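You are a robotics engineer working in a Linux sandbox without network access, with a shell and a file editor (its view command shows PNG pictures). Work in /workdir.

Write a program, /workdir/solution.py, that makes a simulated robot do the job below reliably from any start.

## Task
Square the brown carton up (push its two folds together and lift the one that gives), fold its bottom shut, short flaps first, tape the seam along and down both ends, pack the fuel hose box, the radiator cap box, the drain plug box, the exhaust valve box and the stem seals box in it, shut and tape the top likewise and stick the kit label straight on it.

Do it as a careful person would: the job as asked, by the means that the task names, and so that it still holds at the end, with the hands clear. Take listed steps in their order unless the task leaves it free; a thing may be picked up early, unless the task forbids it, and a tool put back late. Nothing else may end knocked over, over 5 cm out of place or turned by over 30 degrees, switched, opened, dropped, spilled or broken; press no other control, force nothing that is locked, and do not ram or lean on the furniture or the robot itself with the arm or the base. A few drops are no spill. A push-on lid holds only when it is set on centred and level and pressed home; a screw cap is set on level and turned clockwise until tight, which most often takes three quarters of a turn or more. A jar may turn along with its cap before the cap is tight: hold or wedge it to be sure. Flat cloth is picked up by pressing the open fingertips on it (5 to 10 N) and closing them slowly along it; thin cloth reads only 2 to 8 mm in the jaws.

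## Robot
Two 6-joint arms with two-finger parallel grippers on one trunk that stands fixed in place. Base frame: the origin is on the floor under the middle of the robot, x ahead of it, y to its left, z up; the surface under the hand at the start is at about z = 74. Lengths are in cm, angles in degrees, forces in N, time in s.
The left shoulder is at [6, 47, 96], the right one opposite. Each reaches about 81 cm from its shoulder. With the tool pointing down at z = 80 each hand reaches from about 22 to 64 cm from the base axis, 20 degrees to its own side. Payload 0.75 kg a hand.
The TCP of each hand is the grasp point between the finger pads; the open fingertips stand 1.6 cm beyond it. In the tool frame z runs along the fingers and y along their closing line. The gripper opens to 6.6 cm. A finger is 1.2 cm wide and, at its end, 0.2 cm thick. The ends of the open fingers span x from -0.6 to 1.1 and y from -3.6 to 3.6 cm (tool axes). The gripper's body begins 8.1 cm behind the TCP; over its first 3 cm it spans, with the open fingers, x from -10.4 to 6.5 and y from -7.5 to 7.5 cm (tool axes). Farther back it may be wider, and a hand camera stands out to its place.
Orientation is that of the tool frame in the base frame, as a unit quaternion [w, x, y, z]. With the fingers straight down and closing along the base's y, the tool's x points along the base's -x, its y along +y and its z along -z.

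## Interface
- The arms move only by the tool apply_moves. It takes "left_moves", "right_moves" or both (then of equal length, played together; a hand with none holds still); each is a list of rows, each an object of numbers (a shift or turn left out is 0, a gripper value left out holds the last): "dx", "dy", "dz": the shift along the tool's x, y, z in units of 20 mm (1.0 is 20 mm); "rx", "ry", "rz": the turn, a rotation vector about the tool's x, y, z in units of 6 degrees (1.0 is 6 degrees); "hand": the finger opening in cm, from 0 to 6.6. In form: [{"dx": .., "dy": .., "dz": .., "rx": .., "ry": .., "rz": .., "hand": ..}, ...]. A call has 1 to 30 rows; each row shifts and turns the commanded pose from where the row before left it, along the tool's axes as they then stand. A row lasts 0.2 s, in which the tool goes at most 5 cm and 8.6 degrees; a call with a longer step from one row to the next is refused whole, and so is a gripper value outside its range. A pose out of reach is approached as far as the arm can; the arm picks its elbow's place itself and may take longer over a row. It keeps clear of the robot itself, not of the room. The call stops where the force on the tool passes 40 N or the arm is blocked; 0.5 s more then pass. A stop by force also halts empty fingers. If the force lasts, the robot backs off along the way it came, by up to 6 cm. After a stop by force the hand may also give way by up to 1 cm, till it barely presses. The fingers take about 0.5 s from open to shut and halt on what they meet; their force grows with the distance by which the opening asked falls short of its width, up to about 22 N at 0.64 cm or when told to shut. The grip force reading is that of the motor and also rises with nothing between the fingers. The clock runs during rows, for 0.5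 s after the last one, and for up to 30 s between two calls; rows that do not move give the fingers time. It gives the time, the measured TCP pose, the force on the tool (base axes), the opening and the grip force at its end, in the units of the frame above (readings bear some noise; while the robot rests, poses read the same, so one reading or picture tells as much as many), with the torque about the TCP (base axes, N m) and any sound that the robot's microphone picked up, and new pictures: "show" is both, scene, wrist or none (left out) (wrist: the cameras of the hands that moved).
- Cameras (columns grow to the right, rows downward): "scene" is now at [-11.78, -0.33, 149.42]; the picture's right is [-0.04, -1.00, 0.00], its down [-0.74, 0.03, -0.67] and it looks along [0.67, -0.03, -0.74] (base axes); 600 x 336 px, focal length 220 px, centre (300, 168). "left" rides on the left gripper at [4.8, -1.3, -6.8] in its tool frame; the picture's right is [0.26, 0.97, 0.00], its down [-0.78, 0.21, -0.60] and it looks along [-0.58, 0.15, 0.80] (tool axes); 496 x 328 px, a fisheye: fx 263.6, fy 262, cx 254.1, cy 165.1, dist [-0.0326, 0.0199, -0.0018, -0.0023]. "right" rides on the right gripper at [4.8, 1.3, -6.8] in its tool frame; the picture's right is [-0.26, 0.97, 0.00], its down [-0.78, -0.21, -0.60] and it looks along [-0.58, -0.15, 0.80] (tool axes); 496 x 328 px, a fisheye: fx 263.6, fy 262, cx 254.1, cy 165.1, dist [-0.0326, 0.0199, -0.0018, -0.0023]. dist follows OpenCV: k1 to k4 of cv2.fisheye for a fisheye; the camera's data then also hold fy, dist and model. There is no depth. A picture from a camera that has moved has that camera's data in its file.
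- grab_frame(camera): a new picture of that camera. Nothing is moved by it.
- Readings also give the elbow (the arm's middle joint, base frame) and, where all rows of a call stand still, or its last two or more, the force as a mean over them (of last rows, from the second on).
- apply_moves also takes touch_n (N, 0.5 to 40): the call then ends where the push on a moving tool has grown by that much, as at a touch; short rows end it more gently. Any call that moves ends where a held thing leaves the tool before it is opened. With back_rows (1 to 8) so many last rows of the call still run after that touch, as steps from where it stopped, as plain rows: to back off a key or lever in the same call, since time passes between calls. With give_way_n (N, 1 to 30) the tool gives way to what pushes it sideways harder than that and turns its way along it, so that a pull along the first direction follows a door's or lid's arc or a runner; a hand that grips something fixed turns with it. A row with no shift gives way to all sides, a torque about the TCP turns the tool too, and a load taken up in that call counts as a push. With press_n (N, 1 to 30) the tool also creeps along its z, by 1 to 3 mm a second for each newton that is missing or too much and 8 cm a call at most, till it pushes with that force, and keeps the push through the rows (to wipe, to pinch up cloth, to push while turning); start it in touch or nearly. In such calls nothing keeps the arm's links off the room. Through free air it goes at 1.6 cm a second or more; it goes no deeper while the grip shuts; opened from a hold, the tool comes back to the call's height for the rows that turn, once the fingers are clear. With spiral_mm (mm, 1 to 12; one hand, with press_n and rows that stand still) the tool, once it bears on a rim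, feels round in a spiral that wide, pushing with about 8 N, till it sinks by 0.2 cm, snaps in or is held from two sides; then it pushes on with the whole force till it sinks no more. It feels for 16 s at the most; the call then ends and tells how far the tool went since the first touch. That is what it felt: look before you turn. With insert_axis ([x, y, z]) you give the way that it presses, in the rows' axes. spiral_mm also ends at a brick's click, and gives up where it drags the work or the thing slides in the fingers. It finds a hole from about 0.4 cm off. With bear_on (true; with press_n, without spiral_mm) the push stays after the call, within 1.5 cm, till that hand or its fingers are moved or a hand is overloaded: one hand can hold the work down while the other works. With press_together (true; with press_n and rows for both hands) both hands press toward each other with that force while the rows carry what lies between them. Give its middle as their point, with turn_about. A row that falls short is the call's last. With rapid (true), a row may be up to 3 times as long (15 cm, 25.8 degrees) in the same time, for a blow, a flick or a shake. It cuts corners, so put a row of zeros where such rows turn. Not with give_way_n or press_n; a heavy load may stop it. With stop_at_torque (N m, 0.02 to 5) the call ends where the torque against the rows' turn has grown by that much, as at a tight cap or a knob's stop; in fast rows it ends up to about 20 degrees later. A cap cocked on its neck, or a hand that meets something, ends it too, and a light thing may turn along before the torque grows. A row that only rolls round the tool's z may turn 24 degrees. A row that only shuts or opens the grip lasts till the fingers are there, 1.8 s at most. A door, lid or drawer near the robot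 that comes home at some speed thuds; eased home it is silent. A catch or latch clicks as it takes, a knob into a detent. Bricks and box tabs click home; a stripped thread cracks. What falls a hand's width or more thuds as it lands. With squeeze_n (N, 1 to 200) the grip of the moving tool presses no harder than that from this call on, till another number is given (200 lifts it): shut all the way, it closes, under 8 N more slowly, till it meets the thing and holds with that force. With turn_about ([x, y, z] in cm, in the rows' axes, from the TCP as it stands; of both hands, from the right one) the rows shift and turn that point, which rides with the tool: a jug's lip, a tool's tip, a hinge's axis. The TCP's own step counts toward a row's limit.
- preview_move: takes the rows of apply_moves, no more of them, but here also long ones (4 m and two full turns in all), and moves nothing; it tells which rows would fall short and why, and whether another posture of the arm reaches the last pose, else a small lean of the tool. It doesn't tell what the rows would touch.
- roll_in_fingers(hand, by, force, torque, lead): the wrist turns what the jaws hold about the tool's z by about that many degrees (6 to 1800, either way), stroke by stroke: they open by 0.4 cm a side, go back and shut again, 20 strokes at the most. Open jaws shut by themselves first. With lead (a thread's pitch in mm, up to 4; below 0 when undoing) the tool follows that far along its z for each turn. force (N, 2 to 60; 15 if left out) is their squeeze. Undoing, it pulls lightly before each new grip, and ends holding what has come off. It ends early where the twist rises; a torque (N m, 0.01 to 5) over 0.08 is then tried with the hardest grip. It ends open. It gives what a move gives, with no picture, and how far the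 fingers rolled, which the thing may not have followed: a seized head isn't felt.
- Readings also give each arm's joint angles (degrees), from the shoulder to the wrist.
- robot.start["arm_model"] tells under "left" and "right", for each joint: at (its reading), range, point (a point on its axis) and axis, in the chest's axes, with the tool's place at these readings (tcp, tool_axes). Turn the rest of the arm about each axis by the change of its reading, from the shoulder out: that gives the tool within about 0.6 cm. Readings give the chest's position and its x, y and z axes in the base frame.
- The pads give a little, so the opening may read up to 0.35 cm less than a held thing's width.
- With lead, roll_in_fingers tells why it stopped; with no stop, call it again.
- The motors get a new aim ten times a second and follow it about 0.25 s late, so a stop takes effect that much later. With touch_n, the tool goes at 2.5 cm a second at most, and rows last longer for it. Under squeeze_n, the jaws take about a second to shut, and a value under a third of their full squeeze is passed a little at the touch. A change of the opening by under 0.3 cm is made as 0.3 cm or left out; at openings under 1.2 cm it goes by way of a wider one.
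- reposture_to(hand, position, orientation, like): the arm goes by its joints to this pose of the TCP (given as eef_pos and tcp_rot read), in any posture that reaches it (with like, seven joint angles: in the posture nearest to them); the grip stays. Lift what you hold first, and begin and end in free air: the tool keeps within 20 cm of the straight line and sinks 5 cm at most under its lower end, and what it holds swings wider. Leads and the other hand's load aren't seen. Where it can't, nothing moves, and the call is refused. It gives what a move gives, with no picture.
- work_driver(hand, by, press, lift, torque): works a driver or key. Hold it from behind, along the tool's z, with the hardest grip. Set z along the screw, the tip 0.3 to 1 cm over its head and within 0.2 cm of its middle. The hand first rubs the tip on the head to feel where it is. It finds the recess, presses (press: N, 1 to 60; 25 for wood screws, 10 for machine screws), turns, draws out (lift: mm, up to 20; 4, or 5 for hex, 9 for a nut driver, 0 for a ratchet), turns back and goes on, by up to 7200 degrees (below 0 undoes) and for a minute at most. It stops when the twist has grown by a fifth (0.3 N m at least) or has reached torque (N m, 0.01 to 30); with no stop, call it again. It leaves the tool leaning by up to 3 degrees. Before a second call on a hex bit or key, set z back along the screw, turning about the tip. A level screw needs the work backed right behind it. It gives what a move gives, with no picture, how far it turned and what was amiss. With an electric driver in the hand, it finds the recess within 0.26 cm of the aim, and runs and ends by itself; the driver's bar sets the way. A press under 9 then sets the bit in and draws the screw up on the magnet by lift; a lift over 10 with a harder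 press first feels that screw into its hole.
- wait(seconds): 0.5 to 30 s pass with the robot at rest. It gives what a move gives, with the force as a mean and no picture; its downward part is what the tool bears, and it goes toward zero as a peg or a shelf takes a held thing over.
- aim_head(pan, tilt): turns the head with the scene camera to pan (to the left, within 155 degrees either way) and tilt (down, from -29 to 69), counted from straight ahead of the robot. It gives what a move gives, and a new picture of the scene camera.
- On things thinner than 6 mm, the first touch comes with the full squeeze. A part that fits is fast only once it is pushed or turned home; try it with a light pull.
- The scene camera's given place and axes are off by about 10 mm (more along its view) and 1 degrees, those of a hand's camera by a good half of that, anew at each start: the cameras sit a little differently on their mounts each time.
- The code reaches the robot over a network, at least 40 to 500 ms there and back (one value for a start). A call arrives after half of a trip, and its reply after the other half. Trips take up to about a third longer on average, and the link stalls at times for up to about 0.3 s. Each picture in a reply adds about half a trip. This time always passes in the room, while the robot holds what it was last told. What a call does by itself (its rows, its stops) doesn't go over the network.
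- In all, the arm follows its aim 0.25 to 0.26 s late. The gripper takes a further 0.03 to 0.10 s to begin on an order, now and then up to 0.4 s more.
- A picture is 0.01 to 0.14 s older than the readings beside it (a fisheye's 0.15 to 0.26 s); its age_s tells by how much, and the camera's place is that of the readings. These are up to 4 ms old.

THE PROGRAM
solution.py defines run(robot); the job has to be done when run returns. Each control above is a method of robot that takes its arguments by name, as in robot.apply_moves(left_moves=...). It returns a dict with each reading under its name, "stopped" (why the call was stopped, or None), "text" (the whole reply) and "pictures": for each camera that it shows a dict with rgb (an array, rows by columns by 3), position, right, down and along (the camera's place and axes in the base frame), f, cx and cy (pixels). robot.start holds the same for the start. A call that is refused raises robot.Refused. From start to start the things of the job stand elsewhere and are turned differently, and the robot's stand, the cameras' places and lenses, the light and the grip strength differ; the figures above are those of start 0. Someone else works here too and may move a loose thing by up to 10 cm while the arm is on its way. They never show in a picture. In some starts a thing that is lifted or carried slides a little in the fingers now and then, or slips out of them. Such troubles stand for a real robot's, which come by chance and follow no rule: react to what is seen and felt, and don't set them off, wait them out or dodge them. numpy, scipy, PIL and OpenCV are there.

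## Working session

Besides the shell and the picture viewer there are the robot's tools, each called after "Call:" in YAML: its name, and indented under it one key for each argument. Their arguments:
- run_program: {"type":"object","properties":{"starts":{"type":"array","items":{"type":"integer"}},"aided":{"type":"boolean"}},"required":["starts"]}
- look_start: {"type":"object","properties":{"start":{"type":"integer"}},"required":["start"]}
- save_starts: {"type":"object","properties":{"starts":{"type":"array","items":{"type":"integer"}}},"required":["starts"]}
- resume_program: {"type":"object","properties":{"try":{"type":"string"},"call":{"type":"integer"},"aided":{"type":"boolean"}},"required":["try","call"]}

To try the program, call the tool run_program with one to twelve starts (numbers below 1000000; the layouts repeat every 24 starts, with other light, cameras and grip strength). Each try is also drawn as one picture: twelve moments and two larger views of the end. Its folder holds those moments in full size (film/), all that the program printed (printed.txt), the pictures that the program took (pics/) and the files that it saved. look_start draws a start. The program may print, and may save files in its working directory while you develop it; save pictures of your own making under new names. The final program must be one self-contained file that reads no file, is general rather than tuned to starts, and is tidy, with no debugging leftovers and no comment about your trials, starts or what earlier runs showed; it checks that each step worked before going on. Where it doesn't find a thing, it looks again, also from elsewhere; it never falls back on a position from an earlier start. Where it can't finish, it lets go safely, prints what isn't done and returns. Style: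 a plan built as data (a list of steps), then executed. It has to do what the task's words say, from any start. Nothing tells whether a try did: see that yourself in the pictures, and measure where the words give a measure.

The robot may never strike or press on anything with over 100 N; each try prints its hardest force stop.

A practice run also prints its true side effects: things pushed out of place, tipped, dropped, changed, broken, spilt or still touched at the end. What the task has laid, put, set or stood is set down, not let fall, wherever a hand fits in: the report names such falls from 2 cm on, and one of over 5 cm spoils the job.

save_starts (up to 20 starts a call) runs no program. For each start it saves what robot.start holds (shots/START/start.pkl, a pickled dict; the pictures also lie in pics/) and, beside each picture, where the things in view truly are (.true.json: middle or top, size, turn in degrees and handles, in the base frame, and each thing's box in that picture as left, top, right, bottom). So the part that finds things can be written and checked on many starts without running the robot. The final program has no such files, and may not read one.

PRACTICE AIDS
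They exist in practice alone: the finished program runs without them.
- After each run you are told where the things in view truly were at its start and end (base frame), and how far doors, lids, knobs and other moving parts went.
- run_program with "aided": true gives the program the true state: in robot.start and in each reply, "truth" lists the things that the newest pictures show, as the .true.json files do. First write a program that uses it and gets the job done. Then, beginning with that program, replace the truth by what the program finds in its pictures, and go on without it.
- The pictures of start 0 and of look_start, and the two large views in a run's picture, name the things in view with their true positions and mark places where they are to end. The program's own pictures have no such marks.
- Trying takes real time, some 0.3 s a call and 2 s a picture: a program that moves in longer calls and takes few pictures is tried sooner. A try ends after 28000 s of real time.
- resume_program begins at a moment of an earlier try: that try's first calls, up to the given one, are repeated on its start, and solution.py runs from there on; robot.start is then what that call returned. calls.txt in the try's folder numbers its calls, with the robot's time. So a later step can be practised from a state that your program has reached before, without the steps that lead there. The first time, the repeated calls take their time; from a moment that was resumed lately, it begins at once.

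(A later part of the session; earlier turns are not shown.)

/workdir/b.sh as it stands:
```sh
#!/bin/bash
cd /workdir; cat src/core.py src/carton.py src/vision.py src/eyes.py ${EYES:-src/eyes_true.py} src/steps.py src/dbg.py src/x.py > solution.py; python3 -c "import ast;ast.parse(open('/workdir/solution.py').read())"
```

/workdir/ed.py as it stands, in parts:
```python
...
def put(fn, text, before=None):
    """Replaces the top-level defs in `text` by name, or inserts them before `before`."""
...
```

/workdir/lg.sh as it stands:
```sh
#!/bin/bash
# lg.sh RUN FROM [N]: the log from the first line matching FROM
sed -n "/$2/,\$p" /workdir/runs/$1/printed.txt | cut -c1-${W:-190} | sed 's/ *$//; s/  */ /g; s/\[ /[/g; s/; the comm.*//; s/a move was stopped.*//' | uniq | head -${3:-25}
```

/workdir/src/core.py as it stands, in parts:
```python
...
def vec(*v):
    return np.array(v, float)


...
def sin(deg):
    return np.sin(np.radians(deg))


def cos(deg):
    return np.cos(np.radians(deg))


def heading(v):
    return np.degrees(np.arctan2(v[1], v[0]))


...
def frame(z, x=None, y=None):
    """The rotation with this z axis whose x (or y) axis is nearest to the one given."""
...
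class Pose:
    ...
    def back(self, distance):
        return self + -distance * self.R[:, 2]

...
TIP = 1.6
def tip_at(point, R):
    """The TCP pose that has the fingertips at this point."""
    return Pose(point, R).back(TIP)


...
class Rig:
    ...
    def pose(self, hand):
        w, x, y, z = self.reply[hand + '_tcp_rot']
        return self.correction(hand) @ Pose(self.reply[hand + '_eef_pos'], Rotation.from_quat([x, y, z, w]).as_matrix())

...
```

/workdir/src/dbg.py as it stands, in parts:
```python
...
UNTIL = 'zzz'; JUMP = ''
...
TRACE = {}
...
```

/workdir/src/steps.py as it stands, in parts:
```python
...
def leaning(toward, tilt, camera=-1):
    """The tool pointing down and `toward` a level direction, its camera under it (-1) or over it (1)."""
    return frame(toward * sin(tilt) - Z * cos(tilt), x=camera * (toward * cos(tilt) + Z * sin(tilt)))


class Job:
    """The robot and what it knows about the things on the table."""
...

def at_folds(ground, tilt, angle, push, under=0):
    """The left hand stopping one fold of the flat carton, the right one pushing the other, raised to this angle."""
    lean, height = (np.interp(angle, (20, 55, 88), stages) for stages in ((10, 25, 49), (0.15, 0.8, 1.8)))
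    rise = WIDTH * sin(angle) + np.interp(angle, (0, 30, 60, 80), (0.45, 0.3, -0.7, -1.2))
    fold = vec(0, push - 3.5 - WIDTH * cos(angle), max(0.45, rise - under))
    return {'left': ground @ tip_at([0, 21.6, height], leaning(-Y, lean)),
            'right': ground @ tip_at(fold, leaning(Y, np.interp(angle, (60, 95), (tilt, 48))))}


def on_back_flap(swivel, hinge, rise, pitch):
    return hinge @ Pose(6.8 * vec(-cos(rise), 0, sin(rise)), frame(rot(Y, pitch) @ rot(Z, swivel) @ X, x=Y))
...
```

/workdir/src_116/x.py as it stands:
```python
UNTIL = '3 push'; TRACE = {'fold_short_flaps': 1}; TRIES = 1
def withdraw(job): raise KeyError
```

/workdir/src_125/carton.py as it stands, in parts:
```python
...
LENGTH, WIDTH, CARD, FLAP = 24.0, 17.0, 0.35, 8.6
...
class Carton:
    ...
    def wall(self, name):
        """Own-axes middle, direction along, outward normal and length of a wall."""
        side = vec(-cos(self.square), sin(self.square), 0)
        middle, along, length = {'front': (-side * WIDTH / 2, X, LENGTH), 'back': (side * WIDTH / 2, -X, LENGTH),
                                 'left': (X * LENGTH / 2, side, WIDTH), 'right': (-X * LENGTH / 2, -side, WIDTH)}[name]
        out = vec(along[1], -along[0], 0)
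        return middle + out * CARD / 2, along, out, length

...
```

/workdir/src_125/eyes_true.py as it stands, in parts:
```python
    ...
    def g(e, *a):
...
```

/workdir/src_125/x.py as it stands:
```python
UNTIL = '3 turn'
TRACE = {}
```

```bash
cd /workdir && ./lg.sh 128_start2021 resumed 27; echo > src/x.py; ./b.sh
```

```text
resumed 0.0719999999999753 (139, 2) ../126_start2021/state3.pkl
 T: p [45.4 8.7 76.7] yaw 92 tilt 90 sq 16 B[] T[]
#142 l[-0.1 -0.1 0.1] r[-0. -0.1 0.1] sq 16 fold [-11.5 78.8] tip [-14.6 83.5] F [-4.3 -2.5 1.5] lt [29.5 83.3] c [8.7 76.7]
 T: p [45.4 8.7 76.7] yaw 92 tilt 90 sq 16 B[] T[]
#146 l[0.1 0. 0.2] r[0.1 -0.1 0.1] sq 16 fold [-11.5 78.8] tip [-14.2 76. ] F [-5. -1.4 2.5] lt [29.6 74.3] c [8.7 76.7]
#149 l[0.1 0. 0.2] r[0.1 -0.2 0. ] sq 16 fold [-11.5 78.8] tip [-11.9 76. ] F [-4.7 -3.9 1.7] lt [29.6 74.3] c [8.7 76.7]
#152 l[0.1 0.1 0.2] r[0.4 -1.1 -0. ] sq 17 fold [-10.2 79. ] tip [-10.4 75.9] F [-6. -12.6 5. ] lt [29.7 74.3] c [10. 76.8]
#155 l[0.1 0.1 0.2] r[0.4 -1.1 -0. ] sq 17 fold [-10.2 79. ] tip [-10.4 75.9] F [-6.1 -11.5 4.3] lt [29.7 74.3] c [10. 76.8]
#158 l[0.1 0.1 0.2] r[0.4 -1.1 -0. ] sq 17 fold [-10.2 79. ] tip [-10.4 75.9] F [-6.6 -11.9 4.4] lt [29.7 74.3] c [10. 76.8]
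#161 l[0.1 0.1 0.2] r[0.5 -0.6 -0.1] sq 21 fold [-9.8 80.2] tip [-10.1 77. ] F [4.1 -2.5 -1.4] lt [29.7 74.3] c [10.2 77.4]
#164 l[0.1 0. 0. ] r[-0.1 -0.1 -0.2] sq 31 fold [-8.5 83. ] tip [-8.9 80. ] F [-1.2 -0.7 -3.3] lt [29.6 74.4] c [10.8 78.8]
#167 l[0.2 0.1 -0. ] r[0.1 -0.2 -0.2] sq 44 fold [-6.4 86. ] tip [-6.8 83.1] F [-0.7 -1.5 -4. ] lt [29.6 74.6] c [11.9 80.4]
#170 l[0.2 0.1 -0. ] r[0.1 -0.2 0.1] sq 59 fold [-3.1 88.6] tip [-3.5 85.6] F [-5.1 -5.9 -0.1] lt [29.7 74.9] c [13.6 81.8]
 T: p [45.2 13.6 81.8] yaw 92 tilt 90 sq 59 B[] T[]
#174 l[0.1 0.2 -0. ] r[0.1 -0.2 -0.2] sq 69 fold [-0.1 91.3] tip [0.3 86.6] F [-5.2 -5.4 0.4] lt [29.8 75.4] c [15.1 83.4]
#177 l[-0.1 0.1 -0.1] r[0.3 -0.3 -0. ] sq 46 fold [-0. 98.7] tip [4. 87.3] F [-5.3 -6.6 0.7] lt [29.7 75.7] c [15.2 87.2]
#180 l[0. 0.8 -0.3] r[1.1 -1. 0.3] sq 41 fold [1.4 100.3] tip [6.2 87.4] F [-5.5 -13.4 3.4] lt [30.4 75.5] c [16.2 88. ]
#183 l[-0. 0. -0.] r[0.1 -0.1 -0.2] sq 44 fold [-1. 96.1] tip [2.1 87. ] F [6.2 4.4 -3.7] lt [29.6 75.7] c [14.8 85.2]
#186 l[-0.1 0.1 0.1] r[-0.1 -0.1 -0.2] sq 44 fold [-3.1 92.5] tip [-2.2 86.3] F [6.1 5. -2.8] lt [29.7 75.4] c [13.8 83.5]
#189 l[0.1 0. 0.4] r[0.1 -0. -0.3] sq 44 fold [-5.6 87.2] tip [-6.1 84.6] F [6.9 3.6 -2.4] lt [29.6 75.2] c [12.5 80.9]
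#192 l[0.3 -0.1 0.6] r[-0. 0.1 -0.2] sq 31 fold [-8.3 83. ] tip [-9.2 82.2] F [6.4 3.6 -2.2] lt [29.4 75.1] c [11.1 78.8]
#195 l[0.4 -0.1 0.8] r[-0.3 0. 0.1] sq 16 fold [-10. 78.8] tip [-11.7 79.1] F [1.5 0.1 1.9] lt [29.4 75. ] c [10.2 76.7]
#198 l[0.4 -0.2 0.8] r[-0.2 0. 0.1] sq 11 fold [-10.3 77.4] tip [-12.3 77.7] F [0.5 1. 2.2] lt [29.4 75. ] c [10. 76.]
#201 l[0.4 -0.2 0.8] r[-0.2 0.1 -0. ] sq 11 fold [-10.4 77.3] tip [-14.4 77.6] F [4.9 4. -3.5] lt [29.4 75. ] c [10. 75.9]
#204 l[-0. 0.1 -0.2] r[-0.2 0.1 -0.1] sq 11 fold [-10.3 77.3] tip [-15.4 86.5] F [-1. -0.3 -3.2] lt [30.7 83. ] c [10.1 75.9]
#207 l[0. 0. -0.2] r[0.1 0.2 0. ] sq 11 fold [-10.3 77.3] tip [-31.8 100.4] F [4.8 2.3 1.5] lt [32. 100.2] c [10.1 75.9]
CRASH Traceback (most recent call last):
```

```bash
cd /workdir && cp src/steps.py /tmp/steps_128.py && python3 - <<'EOF'
from ed import *
put(S, '''
def at_folds(ground, tilt, angle, push, under=0):
    """The left hand stopping one fold of the flat carton, the right one astride the other, raised to this angle."""
    lean, height = (np.interp(angle, (20, 55, 88), stages) for stages in ((10, 25, 49), (0.15, 0.8, 1.8)))
    tilt, deep, aside = (np.interp(angle, (0, 10, 45, 98), stages) for stages in ((tilt, tilt, 45, 45), (0, 1.5, 2, 1.8), (1.75, 1.75, 1.5, -0.3)))
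    fold = vec(0, push - 3.5 - WIDTH * cos(angle), WIDTH * sin(angle) + 0.45)
    across, _, along = leaning(Y, tilt, camera=1).T
    return {'left': ground @ tip_at([0, 21.6, height], leaning(-Y, lean)),
            'right': ground @ tip_at(fold + deep * along + aside * across, frame(along, x=-X))}
''')
EOF
cat > src/x.py <<'EOF'
JUMP = '2 break_open'; UNTIL = '2 stand_up'; TRACE = {'break_open': 1} if 'dry' not in sys.argv[0] else {}; TRIES = 1
_sc = Job.see_carton
def prepare(job): job.n0 = job.rig.robot.n
def see(job):
    c = _sc(job)
    if job.rig.robot.n > getattr(job, 'n0', 999) + 50: raise SystemError
    return c
Job.see_carton = see
def watch(g, c):
    fold = c.pose @ (c.wall('right')[0] - c.wall('right')[1] * 8.5)
    return f"sq {c.square:.0f} fold {fold[1:]} tip {g.pose('right').back(-TIP).p[1:]} yaw {heading(c.pose.R[:,0]):.0f} tipped {np.degrees(c.pose.R[2,0]):.0f}"
EOF
./b.sh; ./dry.py 126
```

```text
dry ok _start2019 137 140
dry ok _start2020 145 140
dry ok _start2021 117 140
dry ok _start2022 147 140
dry ok _start2032 162 149
dry ok _start2039 171 140
```

```bash
cd /workdir && ls && ls src runs | tail -30 && cat src/x.py && cat b.sh && wc src/*.py
```

```text
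at.py
b.sh
design.py
dry.py
e.py
ed.py
film.sh
ik1.py
last.sh
lay.py
lay2.py
lay3.py
lg.sh
mont.py
old
pic.sh
pics
rec.py
runs
shots
show.sh
sid.py
sid2.py
solution.py
src
src_108
src_112
src_116
src_125
start0
sum.sh
t.py
t1.py
t2.py
t3.py
tb.py
tc.py
tc2.sh
tcal.py
tf.py
tg.py
tg2.py
tg3.py
tg4.py
tg5.py
tg6.py
tg7.py
tg8.py
th.py
tk.py
tl.py
tl2.py
tm.py
tn.py
tools.py
ts.py
tt.py
tv.py
v
zoom.py
123_start0
123_start1
123_start15
123_start16
123_start19
123_start8
124_start16
125_start16
126_start2019
126_start2020
126_start2021
126_start2022
126_start2032
126_start2039
127_start2021
128_start2021

src:
carton.py
core.py
dbg.py
e1.py
e2.py
explore_base.py
eyes.py
eyes_true.py
gun.py
steps.py
vision.py
x.py
JUMP = '2 break_open'; UNTIL = '2 stand_up'; TRACE = {'break_open': 1} if 'dry' not in sys.argv[0] else {}; TRIES = 1
_sc = Job.see_carton
def prepare(job): job.n0 = job.rig.robot.n
def see(job):
    c = _sc(job)
    if job.rig.robot.n > getattr(job, 'n0', 999) + 50: raise SystemError
    return c
Job.see_carton = see
def watch(g, c):
    fold = c.pose @ (c.wall('right')[0] - c.wall('right')[1] * 8.5)
    return f"sq {c.square:.0f} fold {fold[1:]} tip {g.pose('right').back(-TIP).p[1:]} yaw {heading(c.pose.R[:,0]):.0f} tipped {np.degrees(c.pose.R[2,0]):.0f}"
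#!/bin/bash
cd /workdir; cat src/core.py src/carton.py src/vision.py src/eyes.py ${EYES:-src/eyes_true.py} src/steps.py src/dbg.py src/x.py > solution.py; python3 -c "import ast;ast.parse(open('/workdir/solution.py').read())"
    78    493   3705 src/carton.py
   362   1920  15417 src/core.py
   180   1381  10993 src/dbg.py
     8     28    377 src/e1.py
    28    103   1409 src/e2.py
    81    682   4318 src/explore_base.py
   197   1358  11026 src/eyes.py
    52    477   3422 src/eyes_true.py
    55    193   3102 src/gun.py
  1021   6043  47676 src/steps.py
   195   1284  10076 src/vision.py
    11     73    564 src/x.py
  2268  14035 112085 total
```

```bash
cd /workdir && sed -n 1,420p src/steps.py
```

```text
# ---------------------------------------------------------------- the steps

BOXES = {'fuel hose box': (10, 4.5, 4), 'radiator cap box': (6.2, 5.5, 4), 'drain plug box': (9, 4.8, 2.6),
         'exhaust valve box': (10.5, 2.8, 2.8), 'stem seals box': (6, 4.5, 2.2)}
PACKING = {'drain plug box': (7.3, 0, 12), 'exhaust valve box': (-3.4, 0, -3), 'fuel hose box': (1.5, 0, 0),
           'radiator cap box': (7.5, 2.6, 6), 'stem seals box': (1.0, 4, 0)}
SIDE = {'left': 1, 'right': -1}
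OPEN = 6.6
AJAR = 19
PARKED = {hand: Pose([22, 64 * s, 102], rot(Z, 30 * s) @ DOWN) for hand, s in SIDE.items()}
READY = {hand: Pose([32, 32 * s, 102], DOWN) for hand, s in SIDE.items()}
GAZES = [(0, 57), (20, 62), (-20, 52)]
OVER_BOXES = [Pose([38, y, 106], rot(Y, 15) @ DOWN) for y in (58, 36, 14)]
FEEDER_RIM = [(x, y, 0) for x in (-6, 6) for y in (-3.4, 2.6, 8.6)]
LOOKOUTS = [(75, 40, 65, -30, 85, -5), (25, 25, 80, 30, 75, -90), (35, -5, 130, 25, 25, -100),
            (40, 0, 140, 125, 30, 10), (20, 30, 90, 65, 80, 45), (60, 10, 95, 0, 25, 130)]


def both(value):
    return dict.fromkeys(HANDS, value)


def leaning(toward, tilt, camera=-1):
    """The tool pointing down and `toward` a level direction, its camera under it (-1) or over it (1)."""
    return frame(toward * sin(tilt) - Z * cos(tilt), x=camera * (toward * cos(tilt) + Z * sin(tilt)))


class Job:
    """The robot and what it knows about the things on the table."""

    def __init__(self, robot):
        self.rig = Rig(robot)
        self.boxes = dict.fromkeys(BOXES)
        self.eyes = self.carton = self.gun = self.label = None
        self.site = self.bench = self.gun_home = self.hold = self.taken_at = None
        self.outcomes, self.bare, self.tapings = [], set(TAPE_RUNS), 0

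    def turn_head(self, gaze):
        self.rig.robot.aim_head(pan=gaze[0], tilt=gaze[1])

    def glance(self, look):
        """What look() finds with the head, which turns elsewhere if need be."""
        found = look()
        for gaze in GAZES[1:]:
            if not found:
                self.turn_head(gaze)
                found = look()
                self.turn_head(GAZES[0])
        return found

    def search(self, what, look):
        found = self.glance(look)
        require(found, f'{what} cannot be seen')
        return found

    def missing_boxes(self):
        """Looks for the unpacked boxes, with the head and then with the left hand; returns the names of those not seen."""
        rig, found = self.rig, {}

        def look(camera='scene'):
            found.update(self.eyes.boxes(list(self.boxes), camera) | found)
            return len(found) == len(self.boxes)
        if not self.glance(look):
            for pose in OVER_BOXES:
                rig.move({'left': swing('left', rig.aim['left'], pose)}, rest=2)
                if look('left'):
                    break
            rig.move({'left': swing('left', rig.aim['left'], PARKED['left'])})
        self.boxes.update(found)
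        return [name for name in self.boxes if name not in found]

    def see_boxes(self):
        missing = self.missing_boxes()
        require(not missing, f'the {" and the ".join(missing)} cannot be seen')

    def see_gun(self):
        self.gun = self.search('the tape gun', self.eyes.gun)

    def see_label(self):
        self.label = self.search('the label', self.eyes.label)

    def see_carton(self):
        """Looks for the carton in the foreseen outcomes of its last handling, and as it was before."""
        guesses, self.outcomes = self.outcomes + [self.carton], []
        self.carton = self.search('the carton', lambda: self.eyes.carton(guesses))
        return self.carton

    def approach(self, poses, **options):
        """Brings the hands to poses(carton), anew whenever the carton is then seen elsewhere."""
        for _ in range(3):
            before = self.carton.pose
            self.rig.move(poses(self.carton), **options)
            if near(self.see_carton().pose, before, 1.5, 6):
                break
        return self.carton


def survey(job):
    """Calibrates the arms and cameras on the flat carton, finds the things and chooses where to work."""
    rig = job.rig
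    eyes = job.eyes = Eyes(rig)
    job.carton, rig.zero = None, both(np.zeros(6))
    job.turn_head(GAZES[0])
    for hand in HANDS:
        rig.anchor(hand, READY[hand])
    rig.move(PARKED, speed=22, grip=both(OPEN))
    shots = [('scene', None, eyes.view())]
    for hand in HANDS:
        rig.move({hand: READY[hand]}, speed=22)
        for q in LOOKOUTS:
            rig.move({hand: swing(hand, rig.aim[hand], pose_for(hand, q))}, speed=22, spin=40, rest=2)
            shots.append((hand, rig.joints(hand), eyes.view(hand)))
        rig.move({hand: swing(hand, rig.aim[hand], READY[hand]) + [PARKED[hand]]}, speed=22, spin=40)
    job.carton = carton = eyes.calibrate(shots)
    require(carton, 'the flat carton cannot be seen')
    require(near(job.see_carton().pose, carton.pose, 1.2, 3), 'the carton was moved meanwhile')
    rig.rebase()
    job.see_boxes()
    job.see_gun()
    job.see_label()
    job.gun_home = job.gun
    job.site, job.bench = choose_site(job.gun, job.label), choose_bench(job.gun, job.label)


def choose_site(gun, label):
    """Where the flat carton is opened: the right hand must fit in between it and the gun and the label's feeder."""
    off_feeder = [y + (37.5 if abs(x - 46) < 4 else 32) for x, y, _ in label @ FEEDER_RIM]
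    return Pose([46, max(gun.p[1] + 30, *off_feeder, -2), TABLE])


def choose_bench(gun, label):
    """Where the carton is taped and packed: turned so that the gun at its far end stays clear of the feeder."""
    bench = Pose([35.5, max(gun.p[1] + 19, label.p[1] + 22, -8), TABLE], rot(Z, 140))
    for turn in range(11):
        turned = bench.turned(Z, turn, bench @ (ROLLER_AT_WALL * X))
        if outside(label @ FEEDER_RIM, turned @ Pose(-23.5 * X), (9, 5, 30)) > 2.3:
            break
    return turned


def level(pose):
    return Pose(pose.p * (1, 1, 0), rot(Z, heading(pose.R[:, 0])))


def footing(carton):
    """The level frame on the table under the carton, its y toward the left wall."""
    return Pose([*carton.pose.p[:2], TABLE], rot(Z, heading(carton.pose.R[:, 0]) - 90))


def outside(points, pose, size):
    """How far the nearest of the points lies outside a block (negative inside)."""
    beyond = np.abs(pose.inv() @ points) - np.asarray(size) / 2
    return (np.linalg.norm(np.maximum(beyond, 0), axis=-1) + np.minimum(beyond.max(-1), 0)).min()


def rim(name):
    """Points around a box, just over its foot."""
    length, width, height = BOXES[name]
    return np.array([(x * length / 2, y * width / 2, 1 - height / 2) for x in np.linspace(-1, 1, 5) for y in (-1, 0, 1)])


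FINGERS = np.array([(x * (0.85 + 0.36 * up), y * (3.6 + 0.45 * up), TIP - up)
                    for up in (0, 1.5, 3, 4.5) for x in (-1, 0, 1) for y in (-1, 1)])


def elbow_room(pose):
    """How many degrees the left arm's joints stay off their limits, and off folding it against its own base."""
    q = joints_for('left', pose)
    return joint_room(q) if q is None else min(joint_room(q), 160 - q[2])


def box_grip(job, name):
    """The handiest way to take a box with the left hand, in the box's axes, and how awkward it is."""
    box, (length, width, height) = job.boxes[name], BOXES[name]
    best = np.inf, None
    for flip, shift, tilt, lean, skew in product((0, 180), (0, -length / 5, length / 5), (0, 15, -15, 30, -30, 45, -45),
                                                 (0, 4 * height, -4 * height), (0, 10, -10, 20, -20)):
        cost = abs(shift) / 2 + abs(tilt) / 10 + abs(lean) / 2 + abs(skew) / (OPEN - width)
        if cost < best[0]:
            grip = tip_at([shift, 0, max(-0.4, height / 2 - 2.2)], rot(Z, flip + skew) @ rot(X, lean) @ rot(Y, tilt) @ DOWN)
            if elbow_room(box @ grip) > 5:
                room = min([outside(box @ grip @ FINGERS, job.boxes[other], BOXES[other]) for other in job.boxes if other != name] + [1.2])
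                best = min(best, (cost + 8 * (1.2 - room) + abs(joints_for('left', box @ grip)[5]) / 400, grip), key=lambda option: option[0])
    return best


def take_box(job, name):
    """Lifts a box off the table; returns the grip on it."""
    rig = job.rig
    for _ in range(8):
        cost, grip = box_grip(job, name)
        if cost > 3 and stretch(job.boxes[name]) > 58:
            draw_near(job, name)
        elif hover(job, name, job.boxes[name] @ grip):
            at = job.boxes[name] @ grip
            rig.move({'left': at.back(3.5)}, speed=8)
            rig.move({'left': at}, speed=5)
            rig.grip({'left': 0}, squeeze_n=10)
            job.taken_at = at
            rig.move({'left': at + 6 * Z}, speed=10)
            if abs(rig.opening('left') - BOXES[name][1]) < 0.5:
                straight = frame(grip.R[:, 2] * vec(1, 0, 1), y=Y * np.sign(grip.R[1, 1]))
                return Pose(straight @ grip.R.T @ grip.p, straight)
            set_box_down(job, at + 0.5 * Z)
            look_for_boxes(job)
    raise Trouble(f'the {name} could not be picked up')


def set_box_down(job, at):
    rig = job.rig
    rig.move({'left': swing('left', rig.aim['left'], at + 8 * Z) + [at + 3 * Z]})
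    rig.lower('left', at, 1)
    job.taken_at = None
    rig.grip({'left': OPEN})


def hover(job, name, pose):
    """Looks at a box with the left hand's camera, from behind a pose; tells whether it is where it was taken to be."""
    rig, planned = job.rig, job.boxes[name]
    rig.move({'left': swing('left', rig.aim['left'], pose @ Pose([3, 0, -6]) + 3 * Z)}, grip={'left': OPEN})
    seen = job.eyes.box(name, planned)
    if seen:
        job.boxes[name] = seen
    else:
        look_for_boxes(job)
    return seen and near(seen, planned, 2, 15)


def draw_near(job, name):
    """Drags a box that stands too far off to be gripped toward the left arm, under the fingertips."""
    rig, box = job.rig, job.boxes[name]
    others = [(job.boxes[other], BOXES[other]) for other in job.boxes if other != name] + [(footing(job.carton), (28, 41, 8))]

    def ease(way):
        swept = np.vstack([box @ rim(name) + share * way for share in np.linspace(0.1, 1, 10)])
        return min([outside(swept, *other) for other in others] + [2]) - np.linalg.norm(way) / 10
    ways = [length * rot(Z, turn) @ X for length in range(3, 34, 2) for turn in range(60, 220, 10)]
    way = max((way for way in ways if stretch(box + way) < 56), key=ease)
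    finger = tip_at(BOXES[name][2] / 2 * Z - BOXES[name][1] / 6 * unit(way), leaning(unit((box.p - SHOULDER['left']) * (1, 1, 0)), 25))
    if hover(job, name, within_reach('left', finger + box.p)):
        at = within_reach('left', finger + job.boxes[name].p)
        rig.move({'left': at + 2 * Z}, grip={'left': 1.5})
        depth = rig.press(lambda depth: {'left': at + -depth * Z}, 0.3, 1.5, 0.6)
        rig.move({'left': at + (way - depth * Z)}, speed=6)
        look_for_boxes(job)


def stretch(pose):
    return np.hypot(*(pose.p - SHOULDER['left'])[:2])


def free_spot(job, name, grip, border):
    """The nearest place left of the border where a box can stand apart from the others."""
    spots = [Pose([x, y, TABLE + BOXES[name][2] / 2], rot(Z, yaw))
             for x in range(28, 62, 2) for y in range(34, 72, 2) for yaw in (0, 90, 180, 270)]
    spots.sort(key=lambda spot: -spot.p[1] + 0.3 * spot.p[0] + spot.gap(job.boxes[name])[1] / 30)
    for apart in (4.5, 3.5, 2.5):
        for spot in spots:
            edge = spot @ rim(name)
            if (edge[:, 1].min() > border and job.eyes.on_table(edge).min() > 1.5 + BOXES[name][2] and stretch(spot) < 56
                    and all(outside(edge, job.boxes[other], BOXES[other]) > apart for other in job.boxes if other != name)
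                    and elbow_room(spot @ grip) > 15):
                return spot
    raise Trouble(f'there is no room on the table for the {name}')


def make_room(job):
    rig = job.rig
    border = max(job.site.p[1] + 27, 33)
    for _ in range(12):
        cost = {name: box_grip(job, name)[0] for name in job.boxes}
        astray = [name for name, box in job.boxes.items()
                  if (box @ rim(name))[:, 1].min() < border - 1.5 or stretch(box) > 58 or cost[name] > 3]
        if not astray:
            return rig.move(READY, speed=22)
        name = min(astray, key=cost.get)
        grip = take_box(job, name)
        set_box_down(job, free_spot(job, name, grip, border) @ grip)
        look_for_boxes(job)
    raise Trouble('the boxes are still in the way')


def slide_flat(job):
    rig = job.rig
    for slack in (1.5, 1.5, 2, 3, None):
        here = footing(job.see_carton())
        require(slack, 'the flat carton does not slide')
        if job.carton.stands or job.carton.square > AJAR and abs(here.p[0] - job.site.p[0]) < 4 and here.p[1] < 18 and here.gap(job.site)[1] < 12:
            return
        if (np.abs(here.p - job.site.p - Y) < (slack, slack + 1, 1)).all() and here.gap(job.site)[1] < 6 * slack:
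            return
        here = footing(job.approach(lambda carton: on_flat(footing(carton), 11), grip=both(OPEN)))
        depth = rig.press(lambda depth: on_flat(here, -depth), 0.5, 2.5, 0.7)
        job.outcomes = [job.carton.carried(job.site @ here.inv()), lying(job.site, 8)]
        rig.move(on_flat(job.site, -depth), speed=6, spin=15)
        rig.move(on_flat(job.site, 12))


def lying(ground, square):
    """The carton on its front wall, opened this far from lying flat around `ground`."""
    return Carton(ground @ Pose([0, WIDTH / 2 * (1 - cos(square)), WIDTH / 2 * sin(square) + CARD], frame(X, x=Y)), square)


OPENING = [(5, 0), (10, 0), (18, 0.5), (30, 1.3), (45, 1.8), (60, 2)]


def break_open(job):
    """Pushes the flat carton's two folds together and lifts the right one; once that is off the table, from under it."""
    rig = job.rig
    for tilt in (36, 36, 42, 30, None):
        first = job.see_carton().square - 2
        if job.carton.square > AJAR:
            return
        require(tilt, 'the flat carton does not open')
        ground = footing(job.approach(lambda carton: at_folds(footing(carton) + 9 * Z, tilt, 0, -2),
                                      grip={'left': OPEN, 'right': 3.5}, squeeze_n=200))

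        def hands(angle, push, nearer=0):
            return at_folds(ground + -nearer * Y, tilt, angle, push, under=2.5 if first > 7 else 0)
        job.outcomes, push, nearer, back = [lying(ground, 60), lying(ground, 29)], -2.0, 0, (40, 20, 5)
        rig.move(hands(first, push), speed=8)
        for _ in range(4):
            strain = (rig.lag('left') - rig.lag('right')) @ ground.R[:, 1]
            if strain < 1.7 and (first < 7 or push < 2):
                push += 2.6 - 1.1 * strain
                rig.move(hands(first, push), speed=4)
        rig.move(through([hands(max(angle, first), push - ease) for angle, ease in OPENING]), speed=4)
        if job.see_carton().square > 30:
            nearer, back = max(0, ground.p[1] - 12), (85, 70, 55, 40, 25, 20)
            job.outcomes = [lying(ground + -nearer * Y, 29)]
            rig.move(through([hands(angle, push - 2.3, (angle - 60) / 38 * nearer) for angle in (75, 88, 98)]), speed=5)
        job.outcomes = [lying(ground + -nearer * Y, square) for square in (29, 15, 2)]
        rig.move(through([hands(angle, push - 3.5, nearer) for angle in back] + [hands(back[-1], -3, nearer)]), speed=10)
        rig.move({hand: [rig.aim[hand] + vec(0, s, 9), READY[hand]] for hand, s in SIDE.items()})


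def flap_grips(top, angle, skew=0.0):
    """The hands' poses that hold both upper short flaps at this angle, the walls `skew` off square."""
    grips = {}
    for hand, s in SIDE.items():
        lean = 0 if hand == 'left' else (heading(top.R[:, 0]) % 360 - 90) / 3
        wall = top @ Pose(on_flap(hand, 'short', 0, 0, 0), rot(Z, skew) @ rot(Y, -s * angle))
        grips[hand] = wall @ Pose([0, 0, 7.2], rot(X, -lean) @ frame(-Z, x=Y))
    return grips


def through(stages):
    return {hand: [stage[hand] for stage in stages] for hand in stages[0]}


def stand_up(job):
    """Lifts the lying carton by its upper bottom flap and sets it down on its top flaps."""
    rig = job.rig
    if job.carton.stands:
        return
    grip, y = partial(on_back_flap, np.interp(job.carton.pose.p[1], (10, 22), (-35, -27))), max(-1, job.site.p[1] - 13)
    carton = job.approach(lambda carton: {'left': swing('left', rig.aim['left'], grip(back_hinge(carton), 0, 38) + vec(-2.4, 0, 8))},
                          grip={'left': OPEN})
    hinge, ground = back_hinge(carton), footing(carton)
    rig.move({'left': [grip(hinge, 0, 38) + vec(x, 0, 1.2) for x in (-2.4, 1.2)]}, speed=8)
    rig.move({'left': grip(hinge, 0, 0).turned(ground.R[:, 1], 20, ground @ ((FLAP + DECK) * X))}, speed=8)
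    rig.grip({'left': 0}, squeeze_n=200)
    require(holds_card(rig, 'left'), 'the bottom flap was missed')
    job.outcomes = [Carton(Pose([36, y + 2, 87.6], frame(-Z, x=Y)), 47)]
    rig.move({'left': [grip(Pose([x, y, TABLE + z]), rise, rise)
                       for x, z, rise in [(39, 22.5, 30), (40, 24, 60), (42, 21.5, 82), (42, 18.8, 90)]]}, speed=8, spin=25)
    rig.grip({'left': OPEN})
    rig.move({'left': [rig.aim['left'] + vec(0, 6, 5.5), READY['left'] + 6 * Z]})
    require(job.see_carton().stands, 'the carton does not stand')


def true_up(job):
    """Bends the walls on past square, so far that they spring back to it."""
    rig = job.rig
    for more in (0, 1, 1, 1, None):
        skew = job.carton.square - 90
        if abs(skew) < 4.5 or max(job.carton.upper('short') + job.carton.upper('long')) > 30:
            return
        require(more is not None, 'the carton does not stay square')
        over = 47 - more * max(skew, -10) if skew < 0 else -25
        top = take_short_flaps(job)
        job.outcomes = [Carton(job.carton.pose)]
        rig.move(through([flap_grips(top, -8, skew) for skew in (0, over / 2, over, over / 2, 0)]), spin=20)
        let_go(rig)
        job.see_carton()


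OUTWARD = {('left', 'short'): X, ('right', 'short'): -X, ('left', 'long'): -Y, ('right', 'long'): Y}


def deck(carton):
    """The level frame between the upper long hinges of the standing carton, its x toward the left hand's end."""
    return Pose(carton.pose.p + HINGE_HEIGHT['front'] * Z, rot(Z, 120 + wrap(heading(carton.pose.R[:, 0]) - 120, 180)))


def on_flap(hand, kind, angle, radius, off=0.5):
    """The point, in the deck's axes, this far from a flap's hinge and off its outer face."""
    out = OUTWARD[hand, kind]
    hinge = out * (LENGTH + CARD) / 2 - CARD * Z if kind == 'short' else out * (WIDTH + CARD) / 2
    return hinge + radius * (Z * cos(angle) - out * sin(angle)) + off * (out * cos(angle) + Z * sin(angle))


def folding_short(hand, angle, off=0.3):
    """The open jaws astride a short wall, the inner finger on its flap."""
    tilt, radius = (np.interp(angle, (-30, 20, 60, 120), stages) for stages in ((38, 35, 30, 12), (7, 6, 5, 4.6)))
    R = rot(Z, 90 + 90 * SIDE[hand]) @ rot(X, -15) @ rot(Y, -tilt) @ frame(-Z, x=Y)
    return tip_at(on_flap(hand, 'short', angle, radius, off) + SIDE[hand] * Y - R[:, 1] * OPEN / 2, R)


def breaking_short(hand, angle, off):
    """The half open jaws astride a short flap, the outer pad on it."""
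    R = folding_short(hand, 20).R
    return tip_at(on_flap(hand, 'short', angle, 6.5, off) + 2.25 * R[:, 1], R)


def break_short_creases(job):
    """Bends both short flaps in with the pads, whose friction keeps the open carton from folding up sideways."""
    rig = job.rig
```

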